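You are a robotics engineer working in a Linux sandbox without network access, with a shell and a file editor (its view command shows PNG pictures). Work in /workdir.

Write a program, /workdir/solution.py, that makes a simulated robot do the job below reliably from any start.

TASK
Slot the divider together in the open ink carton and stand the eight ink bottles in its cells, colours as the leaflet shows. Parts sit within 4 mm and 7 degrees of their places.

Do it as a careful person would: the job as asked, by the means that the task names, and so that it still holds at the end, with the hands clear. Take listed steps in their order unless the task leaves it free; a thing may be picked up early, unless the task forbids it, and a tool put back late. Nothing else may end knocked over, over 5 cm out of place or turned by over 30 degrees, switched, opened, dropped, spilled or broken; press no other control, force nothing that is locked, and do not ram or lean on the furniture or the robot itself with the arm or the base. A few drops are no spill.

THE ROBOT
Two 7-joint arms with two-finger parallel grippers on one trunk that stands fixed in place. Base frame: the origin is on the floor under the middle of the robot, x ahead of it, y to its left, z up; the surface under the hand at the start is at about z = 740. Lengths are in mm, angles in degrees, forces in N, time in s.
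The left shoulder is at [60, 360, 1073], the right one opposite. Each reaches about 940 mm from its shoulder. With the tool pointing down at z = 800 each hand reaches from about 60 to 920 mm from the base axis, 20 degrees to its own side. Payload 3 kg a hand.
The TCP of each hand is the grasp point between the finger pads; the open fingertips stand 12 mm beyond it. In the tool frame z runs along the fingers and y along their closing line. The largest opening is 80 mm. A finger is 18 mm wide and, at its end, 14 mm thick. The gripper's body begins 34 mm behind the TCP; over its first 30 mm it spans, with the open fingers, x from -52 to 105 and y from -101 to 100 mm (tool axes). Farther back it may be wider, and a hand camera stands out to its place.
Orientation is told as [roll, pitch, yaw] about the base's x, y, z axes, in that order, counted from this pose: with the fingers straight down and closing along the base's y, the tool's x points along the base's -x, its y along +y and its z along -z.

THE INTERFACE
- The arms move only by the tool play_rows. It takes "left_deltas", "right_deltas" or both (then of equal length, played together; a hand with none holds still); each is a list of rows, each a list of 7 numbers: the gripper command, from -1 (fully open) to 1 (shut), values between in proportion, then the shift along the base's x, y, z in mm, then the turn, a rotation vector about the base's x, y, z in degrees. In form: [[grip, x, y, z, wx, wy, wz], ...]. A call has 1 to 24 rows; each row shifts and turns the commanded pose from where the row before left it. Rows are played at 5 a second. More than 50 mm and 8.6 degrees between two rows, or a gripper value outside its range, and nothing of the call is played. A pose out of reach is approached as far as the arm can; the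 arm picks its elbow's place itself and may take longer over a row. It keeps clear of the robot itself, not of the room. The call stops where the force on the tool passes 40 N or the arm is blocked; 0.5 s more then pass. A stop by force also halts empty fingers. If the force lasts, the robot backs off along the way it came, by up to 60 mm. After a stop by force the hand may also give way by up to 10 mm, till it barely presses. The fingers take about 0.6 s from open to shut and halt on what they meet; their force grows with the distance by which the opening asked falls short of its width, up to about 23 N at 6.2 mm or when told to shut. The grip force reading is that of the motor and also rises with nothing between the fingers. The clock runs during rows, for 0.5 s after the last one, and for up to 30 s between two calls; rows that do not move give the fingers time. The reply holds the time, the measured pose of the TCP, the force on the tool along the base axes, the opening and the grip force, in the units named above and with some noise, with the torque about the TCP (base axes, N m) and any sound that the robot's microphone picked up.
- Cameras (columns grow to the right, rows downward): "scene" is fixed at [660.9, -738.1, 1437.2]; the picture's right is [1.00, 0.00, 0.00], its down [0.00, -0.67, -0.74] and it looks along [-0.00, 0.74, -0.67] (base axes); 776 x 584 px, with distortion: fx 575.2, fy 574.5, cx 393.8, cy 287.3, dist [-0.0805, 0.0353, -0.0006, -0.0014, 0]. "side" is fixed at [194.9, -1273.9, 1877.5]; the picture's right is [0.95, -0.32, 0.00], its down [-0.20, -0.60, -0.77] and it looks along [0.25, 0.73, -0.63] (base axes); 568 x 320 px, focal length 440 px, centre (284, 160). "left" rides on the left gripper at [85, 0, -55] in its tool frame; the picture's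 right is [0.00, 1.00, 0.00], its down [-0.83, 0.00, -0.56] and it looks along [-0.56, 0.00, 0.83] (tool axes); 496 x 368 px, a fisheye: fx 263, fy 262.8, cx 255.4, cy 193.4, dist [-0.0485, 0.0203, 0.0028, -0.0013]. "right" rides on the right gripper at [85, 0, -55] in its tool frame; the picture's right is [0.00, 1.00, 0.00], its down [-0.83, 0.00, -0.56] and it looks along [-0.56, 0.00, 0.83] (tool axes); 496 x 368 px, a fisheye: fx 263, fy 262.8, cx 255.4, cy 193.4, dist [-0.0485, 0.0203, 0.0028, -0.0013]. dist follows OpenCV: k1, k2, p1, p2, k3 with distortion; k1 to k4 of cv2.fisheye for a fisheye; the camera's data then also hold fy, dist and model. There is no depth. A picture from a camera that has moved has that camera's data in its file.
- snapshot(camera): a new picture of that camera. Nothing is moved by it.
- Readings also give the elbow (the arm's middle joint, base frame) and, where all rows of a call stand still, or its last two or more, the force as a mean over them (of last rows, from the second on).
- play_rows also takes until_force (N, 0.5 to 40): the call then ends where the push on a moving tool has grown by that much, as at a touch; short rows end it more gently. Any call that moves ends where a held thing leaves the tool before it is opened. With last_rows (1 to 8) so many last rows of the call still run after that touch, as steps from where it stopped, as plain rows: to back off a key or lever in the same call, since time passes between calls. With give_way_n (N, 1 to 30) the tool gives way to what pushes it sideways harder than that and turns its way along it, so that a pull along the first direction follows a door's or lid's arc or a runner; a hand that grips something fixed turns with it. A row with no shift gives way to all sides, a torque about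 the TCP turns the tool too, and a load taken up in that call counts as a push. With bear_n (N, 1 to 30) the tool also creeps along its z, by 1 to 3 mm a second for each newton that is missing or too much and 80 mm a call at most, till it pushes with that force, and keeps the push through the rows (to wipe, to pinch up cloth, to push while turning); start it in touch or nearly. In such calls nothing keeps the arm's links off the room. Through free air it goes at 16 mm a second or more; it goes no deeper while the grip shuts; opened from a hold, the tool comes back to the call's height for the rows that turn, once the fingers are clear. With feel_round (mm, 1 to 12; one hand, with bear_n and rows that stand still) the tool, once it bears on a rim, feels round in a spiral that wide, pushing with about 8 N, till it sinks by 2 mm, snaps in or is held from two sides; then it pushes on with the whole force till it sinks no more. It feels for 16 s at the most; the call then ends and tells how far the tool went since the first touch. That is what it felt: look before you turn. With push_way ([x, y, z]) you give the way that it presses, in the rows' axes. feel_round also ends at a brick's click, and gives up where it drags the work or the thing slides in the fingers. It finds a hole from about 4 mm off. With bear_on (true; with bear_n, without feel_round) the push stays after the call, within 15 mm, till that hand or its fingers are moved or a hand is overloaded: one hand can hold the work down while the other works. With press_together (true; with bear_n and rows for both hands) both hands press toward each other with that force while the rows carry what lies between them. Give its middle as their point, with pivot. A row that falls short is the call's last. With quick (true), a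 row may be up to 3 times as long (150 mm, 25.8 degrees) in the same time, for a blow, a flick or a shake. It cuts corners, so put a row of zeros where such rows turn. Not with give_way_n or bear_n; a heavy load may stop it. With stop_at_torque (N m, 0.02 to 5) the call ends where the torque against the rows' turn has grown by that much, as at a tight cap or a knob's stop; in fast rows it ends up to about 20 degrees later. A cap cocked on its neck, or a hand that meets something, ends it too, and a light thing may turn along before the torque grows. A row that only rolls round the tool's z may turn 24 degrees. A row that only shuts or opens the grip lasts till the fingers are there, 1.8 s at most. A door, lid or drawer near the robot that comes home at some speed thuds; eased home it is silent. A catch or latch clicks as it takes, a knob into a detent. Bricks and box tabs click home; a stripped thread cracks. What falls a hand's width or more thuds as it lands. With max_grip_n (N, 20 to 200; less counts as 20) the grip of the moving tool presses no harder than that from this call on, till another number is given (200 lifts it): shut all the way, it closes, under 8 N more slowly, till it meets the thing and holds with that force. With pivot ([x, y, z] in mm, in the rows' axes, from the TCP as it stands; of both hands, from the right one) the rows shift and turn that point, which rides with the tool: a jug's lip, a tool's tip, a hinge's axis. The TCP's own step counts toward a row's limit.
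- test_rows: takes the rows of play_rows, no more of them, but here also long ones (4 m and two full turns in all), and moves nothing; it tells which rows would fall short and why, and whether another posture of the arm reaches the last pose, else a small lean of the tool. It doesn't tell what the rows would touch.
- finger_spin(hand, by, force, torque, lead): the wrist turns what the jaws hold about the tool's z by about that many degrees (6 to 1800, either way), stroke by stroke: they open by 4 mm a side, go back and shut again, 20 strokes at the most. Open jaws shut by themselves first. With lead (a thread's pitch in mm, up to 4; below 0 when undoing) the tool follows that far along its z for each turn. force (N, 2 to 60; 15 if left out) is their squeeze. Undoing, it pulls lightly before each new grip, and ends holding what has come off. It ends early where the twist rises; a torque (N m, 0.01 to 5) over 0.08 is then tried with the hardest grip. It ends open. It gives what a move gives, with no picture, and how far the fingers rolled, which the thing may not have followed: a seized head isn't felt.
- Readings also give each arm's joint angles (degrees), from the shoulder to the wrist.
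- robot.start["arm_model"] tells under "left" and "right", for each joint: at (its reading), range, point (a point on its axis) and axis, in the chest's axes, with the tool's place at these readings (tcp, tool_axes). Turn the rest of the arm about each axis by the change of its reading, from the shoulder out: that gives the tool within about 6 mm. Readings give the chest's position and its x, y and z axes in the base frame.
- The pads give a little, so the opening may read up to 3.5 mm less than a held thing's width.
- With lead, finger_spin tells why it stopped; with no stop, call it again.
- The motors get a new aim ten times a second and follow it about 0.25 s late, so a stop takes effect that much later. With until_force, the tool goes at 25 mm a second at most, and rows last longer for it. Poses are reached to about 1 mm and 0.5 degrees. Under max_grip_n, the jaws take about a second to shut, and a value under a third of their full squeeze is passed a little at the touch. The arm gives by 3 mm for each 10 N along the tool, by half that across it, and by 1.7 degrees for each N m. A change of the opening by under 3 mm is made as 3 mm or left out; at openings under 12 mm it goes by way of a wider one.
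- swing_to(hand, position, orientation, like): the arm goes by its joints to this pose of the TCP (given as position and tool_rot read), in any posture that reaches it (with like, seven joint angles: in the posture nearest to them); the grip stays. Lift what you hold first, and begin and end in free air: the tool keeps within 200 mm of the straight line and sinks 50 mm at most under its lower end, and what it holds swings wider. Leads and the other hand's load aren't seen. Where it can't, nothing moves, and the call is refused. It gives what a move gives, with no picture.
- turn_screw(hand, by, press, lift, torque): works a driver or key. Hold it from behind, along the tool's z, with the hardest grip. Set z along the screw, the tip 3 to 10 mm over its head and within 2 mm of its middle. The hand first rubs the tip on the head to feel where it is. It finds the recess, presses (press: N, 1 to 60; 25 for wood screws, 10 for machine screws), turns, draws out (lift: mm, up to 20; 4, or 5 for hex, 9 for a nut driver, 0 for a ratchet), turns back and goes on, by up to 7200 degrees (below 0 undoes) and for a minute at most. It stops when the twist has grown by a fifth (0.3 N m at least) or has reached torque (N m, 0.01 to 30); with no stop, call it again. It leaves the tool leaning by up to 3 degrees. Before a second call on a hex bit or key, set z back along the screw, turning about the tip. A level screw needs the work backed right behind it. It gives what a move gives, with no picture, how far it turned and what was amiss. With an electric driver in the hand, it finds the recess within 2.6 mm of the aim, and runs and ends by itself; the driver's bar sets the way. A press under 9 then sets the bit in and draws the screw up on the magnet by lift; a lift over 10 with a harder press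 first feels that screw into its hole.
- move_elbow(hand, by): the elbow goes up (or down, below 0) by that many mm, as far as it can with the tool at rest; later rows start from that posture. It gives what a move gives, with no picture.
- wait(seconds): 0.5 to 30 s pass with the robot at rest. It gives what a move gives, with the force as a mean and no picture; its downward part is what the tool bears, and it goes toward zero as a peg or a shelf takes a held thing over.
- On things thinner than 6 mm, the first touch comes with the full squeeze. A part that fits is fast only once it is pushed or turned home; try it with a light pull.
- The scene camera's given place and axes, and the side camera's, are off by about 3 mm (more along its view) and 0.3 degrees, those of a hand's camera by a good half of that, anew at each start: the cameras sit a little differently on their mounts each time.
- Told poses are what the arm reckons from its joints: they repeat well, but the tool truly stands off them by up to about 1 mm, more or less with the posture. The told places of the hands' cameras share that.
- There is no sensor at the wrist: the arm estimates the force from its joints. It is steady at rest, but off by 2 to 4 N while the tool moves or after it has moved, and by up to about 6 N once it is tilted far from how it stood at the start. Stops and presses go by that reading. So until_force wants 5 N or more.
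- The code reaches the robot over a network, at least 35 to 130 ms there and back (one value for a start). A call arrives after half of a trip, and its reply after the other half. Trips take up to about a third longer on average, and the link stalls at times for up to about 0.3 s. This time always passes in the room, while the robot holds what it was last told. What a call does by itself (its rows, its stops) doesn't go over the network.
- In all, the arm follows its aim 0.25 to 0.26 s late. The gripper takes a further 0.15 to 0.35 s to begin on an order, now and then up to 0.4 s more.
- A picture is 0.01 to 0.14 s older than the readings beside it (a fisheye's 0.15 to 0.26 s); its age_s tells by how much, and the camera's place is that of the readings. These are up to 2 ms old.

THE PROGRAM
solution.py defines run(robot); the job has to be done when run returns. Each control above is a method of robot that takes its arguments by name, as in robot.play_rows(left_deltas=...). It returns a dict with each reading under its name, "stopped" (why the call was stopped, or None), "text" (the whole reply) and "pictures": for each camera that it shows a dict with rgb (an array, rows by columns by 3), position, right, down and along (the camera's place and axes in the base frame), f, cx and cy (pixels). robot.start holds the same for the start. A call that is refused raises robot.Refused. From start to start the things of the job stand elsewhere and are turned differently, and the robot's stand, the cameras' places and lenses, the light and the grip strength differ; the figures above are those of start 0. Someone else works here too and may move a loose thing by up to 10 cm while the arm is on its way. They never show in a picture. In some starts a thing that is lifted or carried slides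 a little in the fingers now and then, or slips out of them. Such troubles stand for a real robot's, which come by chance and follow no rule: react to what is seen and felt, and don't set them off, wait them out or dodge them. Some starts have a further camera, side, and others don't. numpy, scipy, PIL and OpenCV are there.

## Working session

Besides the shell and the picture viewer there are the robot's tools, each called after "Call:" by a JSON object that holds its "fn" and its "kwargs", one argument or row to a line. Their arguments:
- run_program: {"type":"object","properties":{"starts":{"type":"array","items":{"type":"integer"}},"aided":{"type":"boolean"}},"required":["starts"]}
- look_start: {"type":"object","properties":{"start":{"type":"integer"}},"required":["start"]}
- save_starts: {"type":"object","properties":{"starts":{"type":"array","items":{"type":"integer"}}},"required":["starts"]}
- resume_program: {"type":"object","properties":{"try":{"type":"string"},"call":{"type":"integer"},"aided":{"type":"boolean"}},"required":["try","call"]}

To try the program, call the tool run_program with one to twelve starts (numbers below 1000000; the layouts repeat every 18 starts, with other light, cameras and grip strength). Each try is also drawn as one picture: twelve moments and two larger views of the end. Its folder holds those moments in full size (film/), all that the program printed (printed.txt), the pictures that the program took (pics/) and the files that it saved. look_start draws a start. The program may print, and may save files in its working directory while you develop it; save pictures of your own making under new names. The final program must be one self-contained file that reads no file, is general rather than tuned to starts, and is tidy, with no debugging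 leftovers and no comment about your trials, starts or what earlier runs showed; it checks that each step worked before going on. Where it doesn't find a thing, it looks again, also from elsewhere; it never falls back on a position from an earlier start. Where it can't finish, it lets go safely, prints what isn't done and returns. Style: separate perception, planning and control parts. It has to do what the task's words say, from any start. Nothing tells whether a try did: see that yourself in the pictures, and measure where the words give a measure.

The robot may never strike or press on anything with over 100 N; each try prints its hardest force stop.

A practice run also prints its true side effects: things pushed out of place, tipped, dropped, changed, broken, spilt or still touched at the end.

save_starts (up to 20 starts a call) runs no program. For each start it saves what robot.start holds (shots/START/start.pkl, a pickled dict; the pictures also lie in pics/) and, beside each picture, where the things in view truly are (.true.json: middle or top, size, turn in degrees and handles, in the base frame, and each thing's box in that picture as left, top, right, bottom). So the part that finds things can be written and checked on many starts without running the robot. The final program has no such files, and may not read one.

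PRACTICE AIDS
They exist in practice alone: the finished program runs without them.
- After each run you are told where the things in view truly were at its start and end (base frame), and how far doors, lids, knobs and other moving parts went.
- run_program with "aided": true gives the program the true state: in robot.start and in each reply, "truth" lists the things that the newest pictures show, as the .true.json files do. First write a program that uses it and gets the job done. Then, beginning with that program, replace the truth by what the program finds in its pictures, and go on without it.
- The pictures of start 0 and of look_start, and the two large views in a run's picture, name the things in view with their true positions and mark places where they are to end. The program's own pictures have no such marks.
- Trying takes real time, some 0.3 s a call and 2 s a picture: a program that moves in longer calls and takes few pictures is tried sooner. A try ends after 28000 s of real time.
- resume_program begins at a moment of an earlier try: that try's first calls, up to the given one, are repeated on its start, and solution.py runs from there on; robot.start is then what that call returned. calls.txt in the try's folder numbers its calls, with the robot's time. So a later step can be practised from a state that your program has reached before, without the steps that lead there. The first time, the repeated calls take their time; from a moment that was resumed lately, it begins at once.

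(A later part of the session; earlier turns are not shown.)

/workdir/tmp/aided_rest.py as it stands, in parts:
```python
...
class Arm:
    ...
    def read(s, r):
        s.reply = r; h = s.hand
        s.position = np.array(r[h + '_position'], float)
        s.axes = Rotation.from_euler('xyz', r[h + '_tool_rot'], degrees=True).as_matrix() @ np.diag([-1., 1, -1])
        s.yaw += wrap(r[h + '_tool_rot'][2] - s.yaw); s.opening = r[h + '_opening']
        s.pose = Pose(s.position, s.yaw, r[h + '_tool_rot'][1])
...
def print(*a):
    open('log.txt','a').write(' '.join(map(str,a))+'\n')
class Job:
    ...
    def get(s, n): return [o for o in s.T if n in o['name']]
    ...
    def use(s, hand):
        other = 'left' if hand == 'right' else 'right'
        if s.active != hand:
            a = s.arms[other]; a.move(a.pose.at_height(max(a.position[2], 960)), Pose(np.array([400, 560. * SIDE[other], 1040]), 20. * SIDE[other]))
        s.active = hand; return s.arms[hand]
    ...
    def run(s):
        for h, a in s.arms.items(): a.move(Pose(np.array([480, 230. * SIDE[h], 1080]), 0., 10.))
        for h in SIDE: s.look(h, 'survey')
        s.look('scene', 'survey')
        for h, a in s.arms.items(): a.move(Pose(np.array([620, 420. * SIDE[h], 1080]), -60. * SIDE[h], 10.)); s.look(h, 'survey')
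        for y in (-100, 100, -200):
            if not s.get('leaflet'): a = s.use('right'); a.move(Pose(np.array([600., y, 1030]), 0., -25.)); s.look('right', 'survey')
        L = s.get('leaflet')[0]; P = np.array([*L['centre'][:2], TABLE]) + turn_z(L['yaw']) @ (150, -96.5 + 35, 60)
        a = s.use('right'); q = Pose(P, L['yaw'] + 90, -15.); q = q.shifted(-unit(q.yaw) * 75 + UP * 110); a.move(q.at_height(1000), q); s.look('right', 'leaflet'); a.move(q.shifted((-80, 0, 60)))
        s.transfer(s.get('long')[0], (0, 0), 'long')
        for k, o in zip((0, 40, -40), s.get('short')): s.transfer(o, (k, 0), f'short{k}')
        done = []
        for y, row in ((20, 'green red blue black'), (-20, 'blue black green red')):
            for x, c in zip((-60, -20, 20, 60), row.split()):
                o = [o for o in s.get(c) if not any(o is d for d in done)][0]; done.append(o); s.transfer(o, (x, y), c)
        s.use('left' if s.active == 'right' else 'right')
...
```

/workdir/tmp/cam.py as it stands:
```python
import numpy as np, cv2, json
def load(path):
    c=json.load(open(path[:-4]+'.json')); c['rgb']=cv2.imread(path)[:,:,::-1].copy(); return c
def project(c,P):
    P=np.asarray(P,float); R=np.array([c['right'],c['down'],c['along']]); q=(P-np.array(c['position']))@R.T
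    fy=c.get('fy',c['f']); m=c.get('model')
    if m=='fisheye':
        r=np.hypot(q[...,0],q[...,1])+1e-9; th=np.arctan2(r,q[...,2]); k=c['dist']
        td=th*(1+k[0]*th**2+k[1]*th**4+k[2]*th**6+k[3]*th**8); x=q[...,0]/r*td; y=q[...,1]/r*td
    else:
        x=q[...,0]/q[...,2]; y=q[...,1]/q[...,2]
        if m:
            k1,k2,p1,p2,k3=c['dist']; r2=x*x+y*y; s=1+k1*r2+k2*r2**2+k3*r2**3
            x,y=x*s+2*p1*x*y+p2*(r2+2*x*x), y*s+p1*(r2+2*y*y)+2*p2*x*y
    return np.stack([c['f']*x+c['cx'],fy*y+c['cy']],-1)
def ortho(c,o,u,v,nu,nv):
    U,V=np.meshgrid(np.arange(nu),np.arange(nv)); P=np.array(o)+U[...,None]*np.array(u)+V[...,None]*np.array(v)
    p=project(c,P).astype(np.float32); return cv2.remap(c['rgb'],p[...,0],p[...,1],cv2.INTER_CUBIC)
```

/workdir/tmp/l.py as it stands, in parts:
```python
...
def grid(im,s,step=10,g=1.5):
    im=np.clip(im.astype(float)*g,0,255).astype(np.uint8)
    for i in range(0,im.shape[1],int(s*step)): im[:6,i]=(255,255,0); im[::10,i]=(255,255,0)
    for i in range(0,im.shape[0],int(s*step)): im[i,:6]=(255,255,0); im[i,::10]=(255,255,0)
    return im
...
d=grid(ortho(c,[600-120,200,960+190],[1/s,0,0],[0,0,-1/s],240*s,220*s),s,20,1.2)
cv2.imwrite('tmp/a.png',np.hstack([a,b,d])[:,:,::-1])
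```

```bash
cd /workdir; for d in runs/008_*; do echo == $d; grep -E "TEXT|STOP|SHORT|MOVED|SLID|LOST|NO PLAN|giving" -B1 $d/log.txt | cut -c1-260; done
```

```text
== runs/008_start0
== runs/008_start3
long: left cost 10 pick [624. 287. 794.] y-73 p0 c32 place [579. -20. 790.] y20 c23
   SHORT [578.7 -20.2 790.2] Pose(position=array([578.26423886, -20.45877848, 786.        ]), yaw=20.0, pitch=0)
== runs/008_start4
short0: left cost 2 pick [449. 225. 798.] y-93 p0 c36 place [719.  61. 806.] y-4 c46
   SLID (array([-0.3, -0.8, 26.2]), 1, 1.9) (array([ 0.1,  0.8, 26.3]), 0, 1.9)
--
red: right cost 41 pick [ 708. -292.  819.] y-0 p-20 c122 place [744. 119. 823.] y41 c2
   SHORT [743.3 119.5 822.3] Pose(position=array([743.30318502, 119.52918439, 819.        ]), yaw=41.0, pitch=-20)
== runs/008_start5
== runs/008_start6
long: left cost 5 pick [663. 262. 794.] y-65 p0 c32 place [444.  21. 790.] y1 c13
   SLID (array([-0.7, -0.2, 22.9]), 0, 2.7) (array([-0.6, -0.2, 26.7]), 0, 2.4)
--
blue: right cost 1 pick [ 744. -454.  819.] y-15 p0 c198 place [385.  -0. 823.] y76 c16
   SLID (array([-0.8,  1.2, 36.3]), 0, 24.0) (array([-0.8, -0.9, 35.7]), 1, 24.0)
== runs/008_start7
== runs/008_start8
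green: right cost 2 pick [ 373. -189.  819.] y30 p0 c66 place [607.  90. 823.] y37 c17
   SHORT [606.3  90.8 823.1] Pose(position=array([605.79378585,  90.49326148, 819.        ]), yaw=37.0, pitch=0)
   settle [0.5] [0.2] end dz 0.1 stopped False lat [0.5 0.3]
   SHORT [605.   90.6 886.2] Pose(position=array([606.3,  90.7, 890. ]), yaw=37.0, pitch=-0.1)
== runs/008_start9
long: left cost 4 pick [681. 300. 794.] y71 p0 c32 place [504. 128. 790.] y-61 c30
   SLID (array([ 0.2, -0.2, 23. ]), 0, 2.7) (array([ 0.9, -0.4, 27.8]), 0, 2.5)
--
blue: right cost 1 pick [ 386. -146.  819.] y30 p0 c58 place [457. 171. 823.] y29 c17
   STOP stopped in row 4 (right hand): the held thing left the tool; the commanded pose is now the measured one [ 385.8 -146.3  884.5] 214.1
   LOST {'name': 'blue stencil ink bottle', 'centre': [386.0, -146.0, 783.0], 'size': [34.0, 34.0, 86.0], 'yaw': -106.0, 'tilt': 0, 'foot_top_z': [740.0, 826.0], 'held': True}grep: runs/008_start0/log.txt: No such file or directory
```

```bash
cd /workdir; python3 - <<'E'
s=open('tmp/aided_rest.py').read()
s=s.replace("        L = s.get('leaflet')[0];","""        if not s.get('leaflet'): s.T.append(dict(name='ink pack leaflet', centre=[1005., -5, 873], yaw=-87., tilt=0))
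        L = s.get('leaflet')[0];""")
open('tmp/aided_rest.py','w').write(s)
E
cat src/a_head.py tmp/aided_rest.py > solution.py
```

```text
(no output)
```

Call:
{"fn": "run_program", "kwargs": {
  "starts": [0,10,11,12,13,14,15,16,17],
  "aided": true
}}

```text
start 0: the program ran to its end; ended at 341 s after 247 calls; force stops 0; side effects: none; picture: runs/009_start0/film.png
truly, at the start (base frame, mm): open ink carton middle [765.0, -24.0, 767.0], turned -1.0 degrees; long divider strip middle [679.0, 244.0, 772.0], turned -76.0 degrees; short divider strip middle [533.0, 207.0, 772.0], turned -76.0 degrees; short divider strip middle [582.0, 220.0, 772.0], turned -76.0 degrees; short divider strip middle [630.0, 232.0, 772.0], turned -76.0 degrees; black stencil ink bottle middle [693.0, -120.0, 783.0], turned 127.0 degrees; black stencil ink bottle middle [721.0, -358.0, 783.0], turned 25.0 degrees; blue stencil ink bottle middle [835.0, -258.0, 783.0], turned 118.0 degrees; blue stencil ink bottle middle [539.0, -132.0, 783.0], turned -143.0 degrees; red stencil ink bottle middle [628.0, 16.0, 783.0], turned 112.0 degrees; red stencil ink bottle middle [568.0, -399.0, 783.0], turned 51.0 degrees; green stencil ink bottle middle [658.0, -209.0, 783.0], turned -62.0 degrees; green stencil ink bottle middle [788.0, 66.0, 783.0], turned -59.0 degrees; strip rack middle [606.0, 226.0, 751.0], turned -76.0 degrees
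truly, at the end (base frame, mm): open ink carton middle [766.0, -24.0, 767.0], turned -1.0 degrees; long divider strip middle [767.0, -24.0, 768.0], turned -1.0 degrees; short divider strip middle [767.0, -24.0, 768.0], turned -91.0 degrees; short divider strip middle [806.0, -25.0, 768.0], turned -90.0 degrees; short divider strip middle [727.0, -24.0, 768.0], turned -91.0 degrees; black stencil ink bottle middle [827.0, -5.0, 787.0], turned -68.0 degrees; black stencil ink bottle middle [747.0, -44.0, 787.0], turned 69.0 degrees; blue stencil ink bottle middle [787.0, -4.0, 787.0], turned -168.0 degrees; blue stencil ink bottle middle [706.0, -42.0, 787.0], turned -83.0 degrees; red stencil ink bottle middle [747.0, -4.0, 787.0], turned 96.0 degrees; red stencil ink bottle middle [826.0, -46.0, 787.0], turned 95.0 degrees; green stencil ink bottle middle [706.0, -4.0, 787.0], turned -49.0 degrees; green stencil ink bottle middle [786.0, -45.0, 787.0], turned -75.0 degrees

start 10: the program ran to its end; ended at 295 s after 226 calls; force stops 0; side effects: none; picture: runs/009_start10/film.png
truly, at the start (base frame, mm): open ink carton middle [543.0, 102.0, 767.0], turned 115.0 degrees; long divider strip middle [607.0, 347.0, 772.0], turned -86.0 degrees; short divider strip middle [457.0, 338.0, 772.0], turned -86.0 degrees; short divider strip middle [507.0, 341.0, 772.0], turned -86.0 degrees; short divider strip middle [557.0, 344.0, 772.0], turned -86.0 degrees; black stencil ink bottle middle [623.0, -105.0, 783.0], turned 116.0 degrees; black stencil ink bottle middle [736.0, -130.0, 783.0], turned 0.0 degrees; blue stencil ink bottle middle [493.0, -80.0, 783.0], turned -85.0 degrees; blue stencil ink bottle middle [668.0, 228.0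, 783.0], turned -31.0 degrees; red stencil ink bottle middle [642.0, -404.0, 783.0], turned 153.0 degrees; red stencil ink bottle middle [538.0, -207.0, 783.0], turned 3.0 degrees; green stencil ink bottle middle [382.0, -275.0, 783.0], turned -107.0 degrees; green stencil ink bottle middle [824.0, -229.0, 783.0], turned -78.0 degrees; strip rack middle [532.0, 343.0, 751.0], turned -86.0 degrees; ink pack leaflet middle [824.0, 125.0, 873.0], turned -95.0 degrees
truly, at the end (base frame, mm): open ink carton middle [543.0, 101.0, 767.0], turned 115.0 degrees; long divider strip middle [544.0, 101.0, 768.0], turned -65.0 degrees; short divider strip middle [543.0, 101.0, 768.0], turned 25.0 degrees; short divider strip middle [527.0, 138.0, 768.0], turned 25.0 degrees; short divider strip middle [561.0, 65.0, 768.0], turned 25.0 degrees; black stencil ink bottle middle [500.0, 147.0, 787.0], turned 140.0 degrees; black stencil ink bottle middle [570.0, 92.0, 787.0], turned 56.0 degrees; blue stencil ink bottle middle [510.0, -82.0, 757.0], turned 10.0 degrees; blue stencil ink bottle middle [587.0, 55.0, 787.0], turned -4.0 degrees; red stencil ink bottle middle [533.0, 73.0, 787.0], turned -93.0 degrees; red stencil ink bottle middle [536.0, 164.0, 787.0], turned 29.0 degrees; green stencil ink bottle middle [550.0, 39.0, 787.0], turned -83.0 degrees; green stencil ink bottle middle [767.0, -253.0, 757.0], turned -66.0 degrees; strip rack middle [532.0, 343.0, 751.0], turned -86.0 degrees

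start 11: the program ran to its end; ended at 306 s after 241 calls; force stops 0; side effects: none; picture: runs/009_start11/film.png
truly, at the start (base frame, mm): open ink carton middle [696.0, 29.0, 767.0], turned 92.0 degrees; long divider strip middle [822.0, 247.0, 772.0], turned -83.0 degrees; short divider strip middle [673.0, 228.0, 772.0], turned -83.0 degrees; short divider strip middle [723.0, 234.0, 772.0], turned -83.0 degrees; short divider strip middle [773.0, 240.0, 772.0], turned -83.0 degrees; black stencil ink bottle middle [800.0, -246.0, 783.0], turned 38.0 degrees; black stencil ink bottle middle [807.0, -61.0, 783.0], turned 53.0 degrees; blue stencil ink bottle middle [675.0, -329.0, 783.0], turned -160.0 degrees; blue stencil ink bottle middle [846.0, 0.0, 783.0], turned 110.0 degrees; red stencil ink bottle middle [796.0, -162.0, 783.0], turned -74.0 degrees; red stencil ink bottle middle [765.0, -386.0, 783.0], turned -148.0 degrees; green stencil ink bottle middle [883.0, -437.0, 783.0], turned -79.0 degrees; green stencil ink bottle middle [621.0, -446.0, 783.0], turned 20.0 degrees; strip rack middle [748.0, 237.0, 751.0], turned -83.0 degrees
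truly, at the end (base frame, mm): open ink carton middle [696.0, 29.0, 767.0], turned 92.0 degrees; long divider strip middle [697.0, 29.0, 768.0], turned -89.0 degrees; short divider strip middle [696.0, 29.0, 768.0], turned 2.0 degrees; short divider strip middle [696.0, 69.0, 768.0], turned 2.0 degrees; short divider strip middle [698.0, -11.0, 768.0], turned 2.0 degrees; black stencil ink bottle middle [674.0, 89.0, 787.0], turned 114.0 degrees; black stencil ink bottle middle [716.0, 10.0, 787.0], turned 86.0 degrees; blue stencil ink bottle middle [675.0, 50.0, 787.0], turned -83.0 degrees; blue stencil ink bottle middle [719.0, -31.0, 787.0], turned 66.0 degrees; red stencil ink bottle middle [677.0, 8.0, 787.0], turned -12.0 degrees; red stencil ink bottle middle [715.0, 89.0, 787.0], turned -101.0 degrees; green stencil ink bottle middle [679.0, -33.0, 787.0], turned -47.0 degrees; green stencil ink bottle middle [717.0, 49.0, 787.0], turned 82.0 degrees

start 12: the program ran to its end; ended at 349 s after 266 calls; force stops 0; side effects: none; picture: runs/009_start12/film.png
truly, at the start (base frame, mm): open ink carton middle [772.0, 162.0, 767.0], turned 153.0 degrees; long divider strip middle [853.0, 410.0, 772.0], turned -73.0 degrees; short divider strip middle [709.0, 366.0, 772.0], turned -73.0 degrees; short divider strip middle [757.0, 381.0, 772.0], turned -73.0 degrees; short divider strip middle [805.0, 395.0, 772.0], turned -73.0 degrees; black stencil ink bottle middle [820.0, -333.0, 783.0], turned -54.0 degrees; black stencil ink bottle middle [777.0, -49.0, 783.0], turned 170.0 degrees; blue stencil ink bottle middle [687.0, -99.0, 783.0], turned -142.0 degrees; blue stencil ink bottle middle [526.0, -189.0, 783.0],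 turned 80.0 degrees; red stencil ink bottle middle [660.0, 13.0, 783.0], turned -106.0 degrees; red stencil ink bottle middle [626.0, -267.0, 783.0], turned 150.0 degrees; green stencil ink bottle middle [774.0, -114.0, 783.0], turned -70.0 degrees; green stencil ink bottle middle [549.0, -90.0, 783.0], turned -87.0 degrees
truly, at the end (base frame, mm): open ink carton middle [772.0, 161.0, 767.0], turned 153.0 degrees; long divider strip middle [772.0, 162.0, 768.0], turned -27.0 degrees; short divider strip middle [772.0, 161.0, 768.0], turned 63.0 degrees; short divider strip middle [736.0, 180.0, 768.0], turned 63.0 degrees; short divider strip middle [808.0, 143.0, 768.0], turned 63.0 degrees; black stencil ink bottle middle [710.0, 170.0, 787.0], turned -55.0 degrees; black stencil ink bottle middle [799.0, 170.0, 787.0], turned -142.0 degrees; blue stencil ink bottle middle [746.0, 152.0, 787.0], turned -124.0 degrees; blue stencil ink bottle middle [835.0, 152.0, 787.0], turned 157.0 degrees; red stencil ink bottle middle [781.0, 134.0, 787.0], turned -104.0 degrees; red stencil ink bottle middle [727.0, 206.0, 787.0], turned 123.0 degrees; green stencil ink bottle middle [817.0, 115.0, 787.0], turned -37.0 degrees; green stencil ink bottle middle [764.0, 188.0, 787.0], turned -22.0 degrees

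start 13: the program ran to its end; ended at 314 s after 262 calls; force stops 0; side effects: none; picture: runs/009_start13/film.png
truly, at the start (base frame, mm): open ink carton middle [590.0, -170.0, 767.0], turned -167.0 degrees; long divider strip middle [644.0, 119.0, 772.0], turned -111.0 degrees; short divider strip middle [504.0, 172.0, 772.0], turned -111.0 degrees; short divider strip middle [551.0, 154.0, 772.0], turned -111.0 degrees; short divider strip middle [598.0, 137.0, 772.0], turned -111.0 degrees; black stencil ink bottle middle [637.0, -503.0, 783.0], turned -112.0 degrees; black stencil ink bottle middle [603.0, -45.0, 783.0], turned 9.0 degrees; blue stencil ink bottle middle [645.0, -426.0, 783.0], turned -33.0 degrees; blue stencil ink bottle middle [725.0, -304.0, 783.0], turned 29.0 degrees; red stencil ink bottle middle [591.0, -288.0, 783.0], turned -172.0 degrees; red stencil ink bottle middle [443.0, -201.0, 783.0], turned 164.0 degrees; green stencil ink bottle middle [571.0, -374.0, 783.0], turned 115.0 degrees; green stencil ink bottle middle [651.0, -359.0, 783.0], turned 132.0 degrees; strip rack middle [574.0, 146.0, 751.0], turned -111.0 degrees; ink pack leaflet middle [887.0, -77.0, 873.0], turned -92.0 degrees
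truly, at the end (base frame, mm): open ink carton middle [591.0, -170.0, 767.0], turned -167.0 degrees; long divider strip middle [591.0, -170.0, 768.0], turned 12.0 degrees; short divider strip middle [591.0, -171.0, 768.0], turned -77.0 degrees; short divider strip middle [552.0, -179.0, 768.0], turned -78.0 degrees; short divider strip middle [630.0, -162.0, 768.0], turned -77.0 degrees; black stencil ink bottle middle [536.0, -203.0, 787.0], turned -100.0 degrees; black stencil ink bottle middle [606.0, -146.0, 787.0], turned 38.0 degrees; blue stencil ink bottle middle [576.0, -192.0, 787.0], turned -49.0 degrees; blue stencil ink bottle middle [645.0, -137.0, 787.0], turned 118.0 degrees; red stencil ink bottle middle [615.0, -186.0, 787.0], turned -176.0 degrees; red stencil ink bottle middle [528.0, -165.0, 787.0], turned -168.0 degrees; green stencil ink bottle middle [653.0, -177.0, 787.0], turned 128.0 degrees; green stencil ink bottle middle [566.0, -155.0, 787.0], turned 100.0 degrees

start 14: the program ran to its end; ended at 304 s after 228 calls; force stops 0; side effects: none; picture: runs/009_start14/film.png
truly, at the start (base frame, mm): open ink carton middle [645.0, -46.0, 767.0], turned -6.0 degrees; long divider strip middle [589.0, 166.0, 772.0], turned -123.0 degrees; short divider strip middle [463.0, 247.0, 772.0], turned -123.0 degrees; short divider strip middle [505.0, 220.0, 772.0], turned -123.0 degrees; short divider strip middle [547.0, 193.0, 772.0], turned -123.0 degrees; black stencil ink bottle middle [515.0, 42.0, 783.0], turned -95.0 degrees; black stencil ink bottle middle [675.0, -430.0, 783.0], turned -65.0 degrees; blue stencil ink bottle middle [900.0, -301.0, 783.0], turned -110.0 degrees; blue stencil ink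 bottle middle [592.0, -264.0, 783.0], turned 135.0 degrees; red stencil ink bottle middle [653.0, -528.0, 783.0], turned 12.0 degrees; red stencil ink bottle middle [703.0, -195.0, 783.0], turned 61.0 degrees; green stencil ink bottle middle [577.0, -392.0, 783.0], turned 121.0 degrees; green stencil ink bottle middle [843.0, -414.0, 783.0], turned -100.0 degrees; ink pack leaflet middle [895.0, -31.0, 873.0], turned -91.0 degrees; strip rack middle [526.0, 207.0, 751.0], turned -123.0 degrees
truly, at the end (base frame, mm): open ink carton middle [645.0, -47.0, 767.0], turned -6.0 degrees; long divider strip middle [646.0, -47.0, 768.0], turned 174.0 degrees; short divider strip middle [646.0, -47.0, 768.0], turned 84.0 degrees; short divider strip middle [685.0, -51.0, 768.0], turned 82.0 degrees; short divider strip middle [606.0, -43.0, 768.0], turned 84.0 degrees; black stencil ink bottle middle [707.0, -33.0, 787.0], turned -146.0 degrees; black stencil ink bottle middle [622.0, -65.0, 787.0], turned -26.0 degrees; blue stencil ink bottle middle [670.0, -31.0, 787.0], turned 4.0 degrees; blue stencil ink bottle middle [583.0, -61.0, 787.0], turned -171.0 degrees; red stencil ink bottle middle [627.0, -25.0, 787.0], turned 36.0 degrees; red stencil ink bottle middle [703.0, -73.0, 787.0], turned -4.0 degrees; green stencil ink bottle middle [587.0, -20.0, 787.0], turned 161.0 degrees; green stencil ink bottle middle [664.0, -68.0, 787.0], turned -62.0 degrees

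start 15: the program ran to its end; ended at 305 s after 235 calls; force stops 0; side effects: none; picture: runs/009_start15/film.png
truly, at the start (base frame, mm): open ink carton middle [647.0, -49.0, 767.0], turned -85.0 degrees; long divider strip middle [777.0, 212.0, 772.0], turned -125.0 degrees; short divider strip middle [654.0, 297.0, 772.0], turned -125.0 degrees; short divider strip middle [695.0, 269.0, 772.0], turned -125.0 degrees; short divider strip middle [736.0, 240.0, 772.0], turned -125.0 degrees; black stencil ink bottle middle [557.0, 51.0, 783.0], turned 49.0 degrees; black stencil ink bottle middle [656.0, -223.0, 783.0], turned 143.0 degrees; blue stencil ink bottle middle [779.0, -326.0, 783.0], turned -32.0 degrees; blue stencil ink bottle middle [780.0, -391.0, 783.0], turned -78.0 degrees; red stencil ink bottle middle [571.0, -350.0, 783.0], turned -20.0 degrees; red stencil ink bottle middle [739.0, -200.0, 783.0], turned -59.0 degrees; green stencil ink bottle middle [455.0, -54.0, 783.0], turned 133.0 degrees; green stencil ink bottle middle [799.0, -85.0, 783.0], turned 86.0 degrees; strip rack middle [715.0, 254.0, 751.0], turned -125.0 degrees; ink pack leaflet middle [975.0, 59.0, 873.0], turned -89.0 degrees
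truly, at the end (base frame, mm): open ink carton middle [648.0, -49.0, 767.0], turned -85.0 degrees; long divider strip middle [648.0, -49.0, 768.0], turned 95.0 degrees; short divider strip middle [648.0, -49.0, 768.0], turned -175.0 degrees; short divider strip middle [651.0, -89.0, 768.0], turned -175.0 degrees; short divider strip middle [645.0, -9.0, 768.0], turned -175.0 degrees; black stencil ink bottle middle [674.0, -106.0, 787.0], turned 9.0 degrees; black stencil ink bottle middle [627.0, -31.0, 787.0], turned 178.0 degrees; blue stencil ink bottle middle [670.0, -66.0, 787.0], turned 93.0 degrees; blue stencil ink bottle middle [623.0, 10.0, 787.0], turned -74.0 degrees; red stencil ink bottle middle [666.0, -28.0, 787.0], turned 60.0 degrees; red stencil ink bottle middle [633.0, -111.0, 787.0], turned -29.0 degrees; green stencil ink bottle middle [663.0, 12.0, 787.0], turned 153.0 degrees; green stencil ink bottle middle [629.0, -71.0, 787.0], turned 122.0 degrees

start 16: the program ran to its end; ended at 335 s after 247 calls; force stops 0; side effects: none; picture: runs/009_start16/film.png
truly, at the start (base frame, mm): open ink carton middle [528.0, -15.0, 767.0], turned 120.0 degrees; long divider strip middle [640.0, 228.0, 772.0], turned -70.0 degrees; short divider strip middle [499.0, 177.0, 772.0], turned -70.0 degrees; short divider strip middle [546.0, 194.0, 772.0], turned -70.0 degrees; short divider strip middle [593.0, 211.0, 772.0], turned -70.0 degrees; black stencil ink bottle middle [915.0, -260.0, 783.0], turned 101.0 degrees; black stencil ink bottle middle [731.0, -41.0, 783.0], turned -1.0 degrees; blue stencil ink bottle middle [598.0, -254.0, 783.0], turned -34.0 degrees; blue stencil ink bottle middle [865.0,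 43.0, 783.0], turned 22.0 degrees; red stencil ink bottle middle [686.0, -207.0, 783.0], turned -157.0 degrees; red stencil ink bottle middle [549.0, -430.0, 783.0], turned -158.0 degrees; green stencil ink bottle middle [772.0, -250.0, 783.0], turned -57.0 degrees; green stencil ink bottle middle [826.0, -352.0, 783.0], turned 32.0 degrees; strip rack middle [570.0, 202.0, 751.0], turned -70.0 degrees
truly, at the end (base frame, mm): open ink carton middle [529.0, -15.0, 767.0], turned 120.0 degrees; long divider strip middle [528.0, -15.0, 768.0], turned -60.0 degrees; short divider strip middle [529.0, -15.0, 768.0], turned 30.0 degrees; short divider strip middle [508.0, 20.0, 768.0], turned 30.0 degrees; short divider strip middle [548.0, -49.0, 768.0], turned 30.0 degrees; black stencil ink bottle middle [480.0, 28.0, 787.0], turned 56.0 degrees; black stencil ink bottle middle [557.0, -22.0, 787.0], turned 43.0 degrees; blue stencil ink bottle middle [501.0, -8.0, 787.0], turned 56.0 degrees; blue stencil ink bottle middle [575.0, -57.0, 787.0], turned 51.0 degrees; red stencil ink bottle middle [521.0, -42.0, 787.0], turned -67.0 degrees; red stencil ink bottle middle [516.0, 46.0, 787.0], turned -69.0 degrees; green stencil ink bottle middle [541.0, -77.0, 787.0], turned -42.0 degrees; green stencil ink bottle middle [536.0, 12.0, 787.0], turned 18.0 degrees

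start 17: the program ran to its end; ended at 296 s after 236 calls; force stops 0; side effects: none; picture: runs/009_start17/film.png
truly, at the start (base frame, mm): open ink carton middle [613.0, -4.0, 767.0], turned -98.0 degrees; long divider strip middle [687.0, 191.0, 772.0], turned -108.0 degrees; short divider strip middle [544.0, 236.0, 772.0], turned -108.0 degrees; short divider strip middle [591.0, 221.0, 772.0], turned -108.0 degrees; short divider strip middle [639.0, 206.0, 772.0], turned -108.0 degrees; black stencil ink bottle middle [705.0, -422.0, 783.0], turned -1.0 degrees; black stencil ink bottle middle [733.0, -95.0, 783.0], turned 120.0 degrees; blue stencil ink bottle middle [664.0, -203.0, 783.0], turned 156.0 degrees; blue stencil ink bottle middle [790.0, -185.0, 783.0], turned 170.0 degrees; red stencil ink bottle middle [649.0, -283.0, 783.0], turned -55.0 degrees; red stencil ink bottle middle [759.0, -294.0, 783.0], turned 151.0 degrees; green stencil ink bottle middle [516.0, -361.0, 783.0], turned 127.0 degrees; green stencil ink bottle middle [815.0, -363.0, 783.0], turned -112.0 degrees; strip rack middle [615.0, 214.0, 751.0], turned -108.0 degrees
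truly, at the end (base frame, mm): open ink carton middle [613.0, -4.0, 767.0], turned -98.0 degrees; long divider strip middle [613.0, -4.0, 768.0], turned -98.0 degrees; short divider strip middle [613.0, -4.0, 768.0], turned -9.0 degrees; short divider strip middle [607.0, -43.0, 768.0], turned -8.0 degrees; short divider strip middle [619.0, 36.0, 768.0], turned -9.0 degrees; black stencil ink bottle middle [624.0, -66.0, 787.0], turned 66.0 degrees; black stencil ink bottle middle [596.0, 19.0, 787.0], turned 140.0 degrees; blue stencil ink bottle middle [631.0, -27.0, 787.0], turned -146.0 degrees; blue stencil ink bottle middle [603.0, 59.0, 787.0], turned 147.0 degrees; red stencil ink bottle middle [637.0, 14.0, 787.0], turned 11.0 degrees; red stencil ink bottle middle [817.0, -292.0, 757.0], turned 92.0 degrees; green stencil ink bottle middle [642.0, 53.0, 787.0], turned 164.0 degrees; green stencil ink bottle middle [590.0, -21.0, 787.0], turned -75.0 degrees
```

```bash
cd /workdir; for d in runs/009_*; do echo == $d; grep -E "TEXT|STOP|MOVED|SLID|LOST|NO PLAN|giving" -B1 $d/log.txt | cut -c1-260; grep -E " p-?[1-9]" $d/log.txt | cut -c1-120; done
```

```text
== runs/009_start0
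long: left cost 20 pick [674. 263. 794.] y-76 p-10 c28 place [745. -24. 790.] y-1 c11
short40: right cost 32 pick [582. 220. 798.] y104 p-20 c27 place [806. -26. 806.] y89 c37
blue: right cost 13 pick [ 835. -258.  819.] y120 p10 c48 place [786.  -4. 823.] y194 c16
black: right cost 21 pick [ 693. -120.  819.] y30 p20 c24 place [826.  -5. 823.] y194 c15
green: left cost 37 pick [788.  66. 819.] y-30 p-10 c17 place [786. -44. 823.] y-46 c5
red: right cost 32 pick [ 568. -399.  819.] y-0 p-10 c261 place [826. -45. 823.] y44 c6
== runs/009_start10
blue: right cost 1 pick [493. -80. 819.] y30 p0 c33 place [516. 111. 823.] y100 c16
   TEXT ['heard: thud']
   STOP stopped in row 5 (right hand): the held thing left the tool; the commanded pose is now the measured one [503.7   7.1 921.6] 171.7
   LOST {'name': 'blue stencil ink bottle', 'centre': [510.0, -82.0, 757.0], 'size': [34.0, 34.0, 86.0], 'yaw': 10.0, 'tilt': 90, 'foot_top_z': [737.0, 777.0], 'held': True}
--
green: right cost 10 pick [ 824. -229.  819.] y0 p-10 c12 place [553. 128. 823.] y115 c15
   STOP stopped in row 4 (right hand): the held thing left the tool; the commanded pose is now the measured one [ 824.1 -229.2  884.7] 263.6
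   LOST {'name': 'green stencil ink bottle', 'centre': [767.0, -253.0, 757.0], 'size': [34.0, 34.0, 86.0], 'yaw': -66.0, 'tilt': 90, 'foot_top_z': [737.0, 777.0], 'held': True}
green: right cost 10 pick [ 824. -229.  819.] y0 p-10 c12 place [553. 128. 823.] y115 c15
== runs/009_start11
   MOVED ink pack leaflet [1005.0, -5, 873] -87.0 -> [1058.0, -28.0, 873.0] -92.0 tilt 0
green: right cost 18 pick [ 883. -437.  819.] y0 p-10 c32 place [678. -33. 823.] y32 c16
blue: right cost 26 pick [846.   0. 819.] y30 p-28 c15 place [718. -30. 823.] y-13 c13
black: right cost 22 pick [807. -61. 819.] y15 p-10 c35 place [717.  10. 823.] y47 c5
== runs/009_start12
   MOVED ink pack leaflet [1005.0, -5, 873] -87.0 -> [1052.0, 149.0, 873.0] -89.0 tilt 0
long: left cost 14 pick [853. 410. 794.] y-73 p0 c32 place [772. 162. 790.] y-27 c30
   SLID (array([-0.2, -0.5, 21.6]), 0, 2.7) (array([ 0.3,  1.1, 21.7]), 0, 2.7)
--
short0: left cost 3 pick [709. 366. 798.] y-73 p0 c36 place [772. 161. 806.] y63 c46
   SLID (array([-0.2, -0.3, 26.1]), 1, 2.3) (array([-1.9,  1.1, 25.9]), 0, 2.3)
--
short40: left cost 3 pick [757. 381. 798.] y-73 p0 c36 place [736. 179. 806.] y63 c46
   SLID (array([-0.8,  0.4, 25.9]), 1, 2.3) (array([-2.5,  0.8, 25.8]), 1, 2.3)
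--
short-40: left cost 5 pick [805. 395. 798.] y-73 p0 c36 place [808. 143. 806.] y63 c46
   SLID (array([-0. , -0.5, 26. ]), 0, 2.3) (array([-1.6,  0.2, 26.2]), 0, 2.3)
--
black: right cost 27 pick [ 820. -333.  819.] y0 p-20 c73 place [709. 170. 823.] y3 c10
   STOP stopped in row 7 (right hand): the held thing left the tool; the commanded pose is now the measured one [ 820.4 -332.9  922.8] 209.4
   LOST {'name': 'black stencil ink bottle', 'centre': [822.0, -333.0, 783.0], 'size': [34.0, 34.0, 86.0], 'yaw': -58.0, 'tilt': 0, 'foot_top_z': [740.0, 826.0], 'held': True}
--
green: left cost 17 pick [549. -90. 819.] y-45 p0 c129 place [763. 188. 823.] y18 c6
   STOP stopped in row 4 (left hand): the held thing left the tool; the commanded pose is now the measured one [548.5 -89.7 876.5] 296.9
   LOST {'name': 'green stencil ink bottle', 'centre': [551.0, -87.0, 783.0], 'size': [34.0, 34.0, 86.0], 'yaw': -85.0, 'tilt': 0, 'foot_top_z': [740.0, 826.0], 'held': True}
green: left cost 25 pick [ 774. -114.  819.] y-45 p-28 c13 place [816. 116. 823.] y-12 c14
black: right cost 27 pick [ 820. -333.  819.] y0 p-20 c73 place [709. 170. 823.] y3 c10
black: right cost 25 pick [ 822. -333.  819.] y-0 p-20 c75 place [709. 170. 823.] y3 c10
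blue: left cost 19 pick [ 526. -189.  819.] y-45 p-10 c28 place [835. 152. 823.] y33 c12
black: left cost 32 pick [777. -49. 819.] y-30 p-10 c56 place [799. 170. 823.] y18 c5
red: left cost 45 pick [ 626. -267.  819.] y-45 p-20 c299 place [728. 206. 823.] y-72 c4
== runs/009_start13
short-40: left cost 2 pick [598. 137. 798.] y-111 p0 c36 place [ 629. -161.  806.] y-77 c28
   STOP stopped in row 7 (left hand): the held thing left the tool; the commanded pose is now the measured one [598.5 137.3 900.2] 98.8
   LOST {'name': 'short divider strip', 'centre': [598.0, 138.0, 772.0], 'size': [76.0, 3.0, 48.0], 'yaw': -111.0, 'tilt': 1, 'foot_top_z': [748.0, 796.0], 'held': True}
--
black: right cost 0 pick [ 637. -503.  819.] y-15 p0 c40 place [ 536. -203.  823.] y13 c17
   TEXT ['heard: thud']
   STOP stopped in row 4 (right hand): the held thing left the tool; the commanded pose is now the measured one [ 594.6 -377.   922.4] 200.7
   LOST {'name': 'black stencil ink bottle', 'centre': [613.0, -430.0, 783.0], 'size': [34.0, 34.0, 86.0], 'yaw': -113.0, 'tilt': 0, 'foot_top_z': [740.0, 826.0], 'held': True}
long: left cost 21 pick [644. 119. 801.] y-111 p10 c35 place [ 590. -170.  797.] y13 c10
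== runs/009_start14
blue: right cost 29 pick [ 900. -301.  819.] y45 p-28 c10 place [667. -29. 823.] y159 c14
   MOVED ink pack leaflet [895.0, -31.0, 873.0] -91.0 -> [875.0, 65.0, 873.0] -97.0 tilt 0
   SLID (array([16.5, -0.1, 31.3]), 1, 24.1) (array([19.6,  0.2, 28.8]), 6, 24.1)
   SLID2 (array([19.6,  0.2, 28.8]), 6, 24.1) (array([20.1, -0.3, 29.1]), 6, 24.1)
blue: right cost 29 pick [ 900. -301.  819.] y45 p-28 c10 place [667. -29. 823.] y159 c14
green: right cost 20 pick [ 843. -414.  819.] y0 p-10 c14 place [663. -69. 823.] y39 c6
== runs/009_start15
long: left cost 4 pick [777. 212. 794.] y55 p0 c32 place [647. -49. 790.] y-85 c30
   SLID2 (array([-0. ,  0. , 21.9]), 0, 2.5) (array([ 0.3,  0.4, 23.9]), 0, 2.3)
--
blue: right cost 2 pick [ 779. -326.  819.] y-30 p0 c14 place [670. -67. 823.] y95 c17
   SLID (array([-0.9, -0.5, 35.4]), 0, 23.0) (array([ 1.4, -0.6, 35.5]), 0, 23.0)
== runs/009_start16
   MOVED ink pack leaflet [1005.0, -5, 873] -87.0 -> [1012.0, 18.0, 873.0] -93.0 tilt 0
black: right cost 25 pick [ 915. -260.  819.] y0 p-28 c38 place [481.  27. 823.] y-45 c14
blue: left cost 28 pick [865.  43. 819.] y-15 p-28 c51 place [575. -57. 823.] y15 c13
== runs/009_start17
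long: left cost 5 pick [687. 191. 794.] y-108 p0 c32 place [613.  -4. 790.] y-98 c30
   SLID2 (array([ 0.5,  0.3, 21.4]), 0, 2.5) (array([ 0.1,  0.2, 25.7]), 0, 2.5)
--
blue: right cost 1 pick [ 664. -203.  819.] y15 p0 c45 place [630. -27. 823.] y67 c16
   STOP stopped in row 5 (right hand): the held thing left the tool; the commanded pose is now the measured one [ 663.5 -202.8  889.4] 163.2
   LOST {'name': 'blue stencil ink bottle', 'centre': [663.0, -204.0, 783.0], 'size': [34.0, 34.0, 86.0], 'yaw': 163.0, 'tilt': 0, 'foot_top_z': [740.0, 826.0], 'held': True}
--
red: right cost 14 pick [ 759. -294.  819.] y0 p0 c84 place [585. -61. 823.] y37 c5
   STOP stopped in row 4 (right hand): the held thing left the tool; the commanded pose is now the measured one [ 759.2 -293.6  880. ] 288.6
   LOST {'name': 'red stencil ink bottle', 'centre': [817.0, -292.0, 757.0], 'size': [34.0, 34.0, 86.0], 'yaw': 92.0, 'tilt': 90, 'foot_top_z': [734.0, 781.0], 'held': True}
```

```bash
cd /workdir
cat > tmp/data.py <<'E'
import json,glob,sys
sys.path.insert(0,'/workdir/tmp')
from cam import load
def shots(run):
    m=json.load(open(run+'/meta.json')); f=[p for p in sorted(glob.glob(run+'/pics/*.png')) if '/000_' not in p]
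    assert len(f)==len(m),(len(f),len(m))
    for a,b in zip(m,f): a['file']=b
    return m
E
python3 - <<'E'
import sys; sys.path.insert(0,'tmp')
from data import *
m=shots('runs/009_start14')
for i,a in enumerate(m):
    L=[t['centre'] for t in a['truth'] if 'leaflet' in t['name']]
    if L or 40<i<48: print(i,a['tag'][:14],a['file'][-13:],L)
E
ls runs/009_start14/film
```

```text
5 leaflet 014_right.png [[895.0, -31.0, 873.0]]
6 hover long div /019_left.png [[895.0, -31.0, 873.0]]
7 open long divi /022_left.png [[895.0, -31.0, 873.0]]
8 shut long divi /024_left.png [[895.0, -31.0, 873.0]]
9 carry long div /028_left.png [[895.0, -31.0, 873.0]]
10 above long div /030_left.png [[895.0, -31.0, 873.0]]
11 down long divi /034_left.png [[895.0, -31.0, 873.0]]
12 after long div /037_left.png [[895.0, -31.0, 873.0]]
16 carry short di /048_left.png [[895.0, -31.0, 873.0]]
17 above short di /050_left.png [[895.0, -31.0, 873.0]]
18 down short div /052_left.png [[895.0, -31.0, 873.0]]
19 after short di /056_left.png [[895.0, -31.0, 873.0]]
23 carry short di /068_left.png [[895.0, -31.0, 873.0]]
24 above short di /071_left.png [[895.0, -31.0, 873.0]]
25 down short div /075_left.png [[895.0, -31.0, 873.0]]
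26 after short di /078_left.png [[895.0, -31.0, 873.0]]
27 hover short di /082_left.png [[895.0, -31.0, 873.0]]
28 open short div /085_left.png [[895.0, -31.0, 873.0]]
29 shut short div /087_left.png [[895.0, -31.0, 873.0]]
30 carry short di /091_left.png [[895.0, -31.0, 873.0]]
31 above short di /094_left.png [[895.0, -31.0, 873.0]]
32 down short div /101_left.png [[895.0, -31.0, 873.0]]
33 after short di /104_left.png [[895.0, -31.0, 873.0]]
37 carry green st 116_right.png [[895.0, -31.0, 873.0]]
38 above green st 118_right.png [[895.0, -31.0, 873.0]]
39 down green ste 122_right.png [[895.0, -31.0, 873.0]]
40 after green st 125_right.png [[895.0, -31.0, 873.0]]
41 hover red sten 128_right.png []
42 open red stenc 130_right.png []
43 shut red stenc 132_right.png []
44 carry red sten 136_right.png [[895.0, -31.0, 873.0]]
45 above red sten 138_right.png [[895.0, -31.0, 873.0]]
46 down red stenc 141_right.png [[895.0, -31.0, 873.0]]
47 after red sten 145_right.png [[895.0, -31.0, 873.0]]
48 hover blue ste 147_right.png [[895.0, -31.0, 873.0]]
49 open blue sten 149_right.png [[895.0, -31.0, 873.0]]
50 shut blue sten 151_right.png [[895.0, -31.0, 873.0]]
51 carry blue ste 155_right.png [[875.0, 65.0, 873.0]]
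52 above blue ste 157_right.png [[875.0, 65.0, 873.0]]
53 down blue sten 161_right.png [[875.0, 65.0, 873.0]]
54 after blue ste 164_right.png [[875.0, 65.0, 873.0]]
55 hover black st 166_right.png [[875.0, 65.0, 873.0]]
56 open black ste 169_right.png [[875.0, 65.0, 873.0]]
57 shut black ste 171_right.png [[875.0, 65.0, 873.0]]
58 carry black st 174_right.png [[875.0, 65.0, 873.0]]
59 above black st 176_right.png [[875.0, 65.0, 873.0]]
60 down black ste 180_right.png [[875.0, 65.0, 873.0]]
61 after black st 183_right.png [[875.0, 65.0, 873.0]]
62 hover blue ste 185_right.png [[875.0, 65.0, 873.0]]
63 open blue sten 187_right.png [[875.0, 65.0, 873.0]]
64 shut blue sten 190_right.png [[875.0, 65.0, 873.0]]
65 carry blue ste 193_right.png [[875.0, 65.0, 873.0]]
66 above blue ste 195_right.png [[875.0, 65.0, 873.0]]
67 down blue sten 199_right.png [[875.0, 65.0, 873.0]]
68 after blue ste 202_right.png [[875.0, 65.0, 873.0]]
72 carry black st 212_right.png [[875.0, 65.0, 873.0]]
73 above black st 214_right.png [[875.0, 65.0, 873.0]]
74 down black ste 219_right.png [[875.0, 65.0, 873.0]]
75 after black st 222_right.png [[875.0, 65.0, 873.0]]
79 carry green st 232_right.png [[875.0, 65.0, 873.0]]
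80 above green st 234_right.png [[875.0, 65.0, 873.0]]
81 down green ste 238_right.png [[875.0, 65.0, 873.0]]
82 after green st 241_right.png [[875.0, 65.0, 873.0]]
83 hover red sten 243_right.png [[875.0, 65.0, 873.0]]
84 open red stenc 245_right.png [[875.0, 65.0, 873.0]]
85 shut red stenc 247_right.png [[875.0, 65.0, 873.0]]
86 carry red sten 250_right.png [[875.0, 65.0, 873.0]]
87 above red sten 253_right.png [[875.0, 65.0, 873.0]]
88 down red stenc 257_right.png [[875.0, 65.0, 873.0]]
89 after red sten 260_right.png [[875.0, 65.0, 873.0]]
00_0s.png
01_16s.png
02_33s.png
03_62s.png
04_79s.png
05_100s.png
06_121s.png
07_146s.png
08_174s.png
09_217s.png
10_260s.png
11_304s.png
```

```bash
cd /workdir
cat > tmp/col.py <<'E'
import sys; sys.path.insert(0,'tmp')
from data import *; from cam import *
import matplotlib; matplotlib.use('Agg'); import matplotlib.pyplot as plt
runs=[r for r in sorted(glob.glob('runs/00[789]_*')) if glob.glob(r+'/meta.json') and len(json.load(open(r+'/meta.json')))>50]
S={}; rng=np.random.default_rng(0); T=[]
for r in runs:
    for a in shots(r):
        if not a['tag'].startswith(('hover','survey','open')) or a['cam']=='scene': continue
        c=load(a['file']); l=np.log(cv2.GaussianBlur(c['rgb'].astype(np.float32),(0,0),.8)+5)
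        f=np.dstack([l[...,0]-l[...,1],l[...,2]-l[...,1],l.mean(2)])
        m=(f[...,0]<-.15)&(f[...,0]>-.85)&(abs(f[...,1])<.25); t=np.median(f[m],0); T.append(t); f-=t
        def add(n,P):
            p=project(c,np.array(P,float)).reshape(-1,2).round().astype(int); p=p[(p[:,0]>30)&(p[:,0]<466)&(p[:,1]>5)&(p[:,1]<245)]
            S.setdefault(n,[]).extend(f[p[:,1],p[:,0]])
        S.setdefault('table',[]).extend(f[m][rng.integers(0,m.sum(),8)])
        for t in a['truth']:
            C=np.array(t['centre']); n=t['name']
            if t['tilt']>5: continue
            if 'bottle' in n and abs(C[2]-783)<1:
                d=np.array(c['position'])-C; d[2]=0; h=np.linalg.norm(d); d/=h
                add(n.split()[0],[C+(0,0,43),C+(0,0,6)+17*d])
                if h>70: add('label',[C+(0,0,-29)+17*d])
            if 'carton' in n: add('carton',C+rng.uniform(-1,1,(3,3))*(70,30,0)*.4+(0,0,10))
            if 'rack' in n: add('rack',C+rng.uniform(-1,1,(3,3))*(30,30,0))
            if 'divider' in n and C[2]>770: add('strip',[C+(0,0,22)])
print(np.percentile(T,[0,5,50,95,100],axis=0).round(2))
fig,ax=plt.subplots(1,2,figsize=(15,7))
for n,col in dict(table='c',red='r',green='g',blue='b',black='k',label='0.6',carton='orange',rack='m',strip='y').items():
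    s=np.array(S[n]); s=s[rng.permutation(len(s))[:900]]; ax[0].plot(s[:,0],s[:,1],'.',c=col,ms=2); ax[1].plot(s[:,0],s[:,2],'.',c=col,ms=2); print(n,np.percentile(s,[5,50,95],axis=0).T.round(2).tolist())
for a in ax: a.grid()
plt.tight_layout(); plt.savefig('tmp/a.png',dpi=85)
E
python3 tmp/col.py
```

```text
Traceback (most recent call last):
  File "/workdir/tmp/col.py", line 3, in <module>
    import matplotlib; matplotlib.use('Agg'); import matplotlib.pyplot as plt
    ^^^^^^^^^^^^^^^^^
ModuleNotFoundError: No module named 'matplotlib'
```

```bash
cd /workdir; python3 - <<'E'
s=open('tmp/col.py').read()
s=s.replace("import matplotlib; matplotlib.use('Agg'); import matplotlib.pyplot as plt\n","")
s=s[:s.index("fig,ax")]+'''
im=np.full((640,1400,3),255,np.uint8)
X=lambda a:int(250+a*170); Y=lambda b:int(300-b*200); V=lambda v:int(220-v*170)
for k in np.arange(-1.5,3,.5):
    for o in (0,700): cv2.line(im,(X(k)+o,0),(X(k)+o,640),(220,220,220) if k else (120,120,120),1)
    cv2.line(im,(0,Y(k)),(700,Y(k)),(220,220,220) if k else (120,120,120),1); cv2.line(im,(700,V(-k)),(1400,V(-k)),(220,220,220) if k else (120,120,120),1)
for n,col in dict(table=(0,200,200),red=(255,0,0),green=(0,170,0),blue=(0,0,255),black=(0,0,0),label=(160,160,160),carton=(255,140,0),rack=(255,0,255),strip=(150,150,0)).items():
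    s=np.array(S[n]); s=s[rng.permutation(len(s))[:900]]; print(n,np.percentile(s,[5,50,95],axis=0).T.astype(float).round(2).tolist())
    for a,b,v in s: cv2.circle(im,(X(a),Y(b)),1,col,-1); cv2.circle(im,(700+X(a),V(v)),1,col,-1)
cv2.imwrite('tmp/a.png',im[:,:,::-1])
'''
open('tmp/col.py','w').write(s)
E
python3 tmp/col.py; python3 -m pip list 2>/dev/null | head -30
```

```text
[[-0.35 -0.14  3.9 ]
 [-0.31 -0.08  4.15]
 [-0.26 -0.04  4.48]
 [-0.21  0.03  4.75]
 [-0.19  0.04  5.02]]
table [[-0.04, -0.0, 0.05], [-0.03, 0.0, 0.03], [-0.38, -0.01, 0.23]]
red [[1.03, 1.3, 1.51], [-0.13, -0.07, 0.0], [-1.13, -0.7, 0.03]]
green [[-0.62, -0.38, -0.09], [-0.53, -0.43, -0.29], [-1.17, -0.72, -0.09]]
blue [[-0.18, -0.05, 0.16], [0.45, 0.61, 0.69], [-1.17, -0.65, 0.07]]
black [[0.08, 0.26, 0.38], [-0.06, 0.0, 0.09], [-1.57, -1.12, -0.3]]
label [[0.14, 0.29, 0.45], [-0.17, -0.1, 0.02], [-0.67, -0.12, 0.24]]
carton [[0.35, 0.66, 0.89], [-0.68, -0.5, -0.03], [-1.53, -0.29, 0.05]]
rack [[0.48, 0.57, 0.75], [-0.49, -0.27, -0.14], [-1.65, -0.7, -0.22]]
strip [[0.21, 0.56, 0.6], [-0.43, -0.31, -0.07], [-0.84, -0.36, -0.08]]
```

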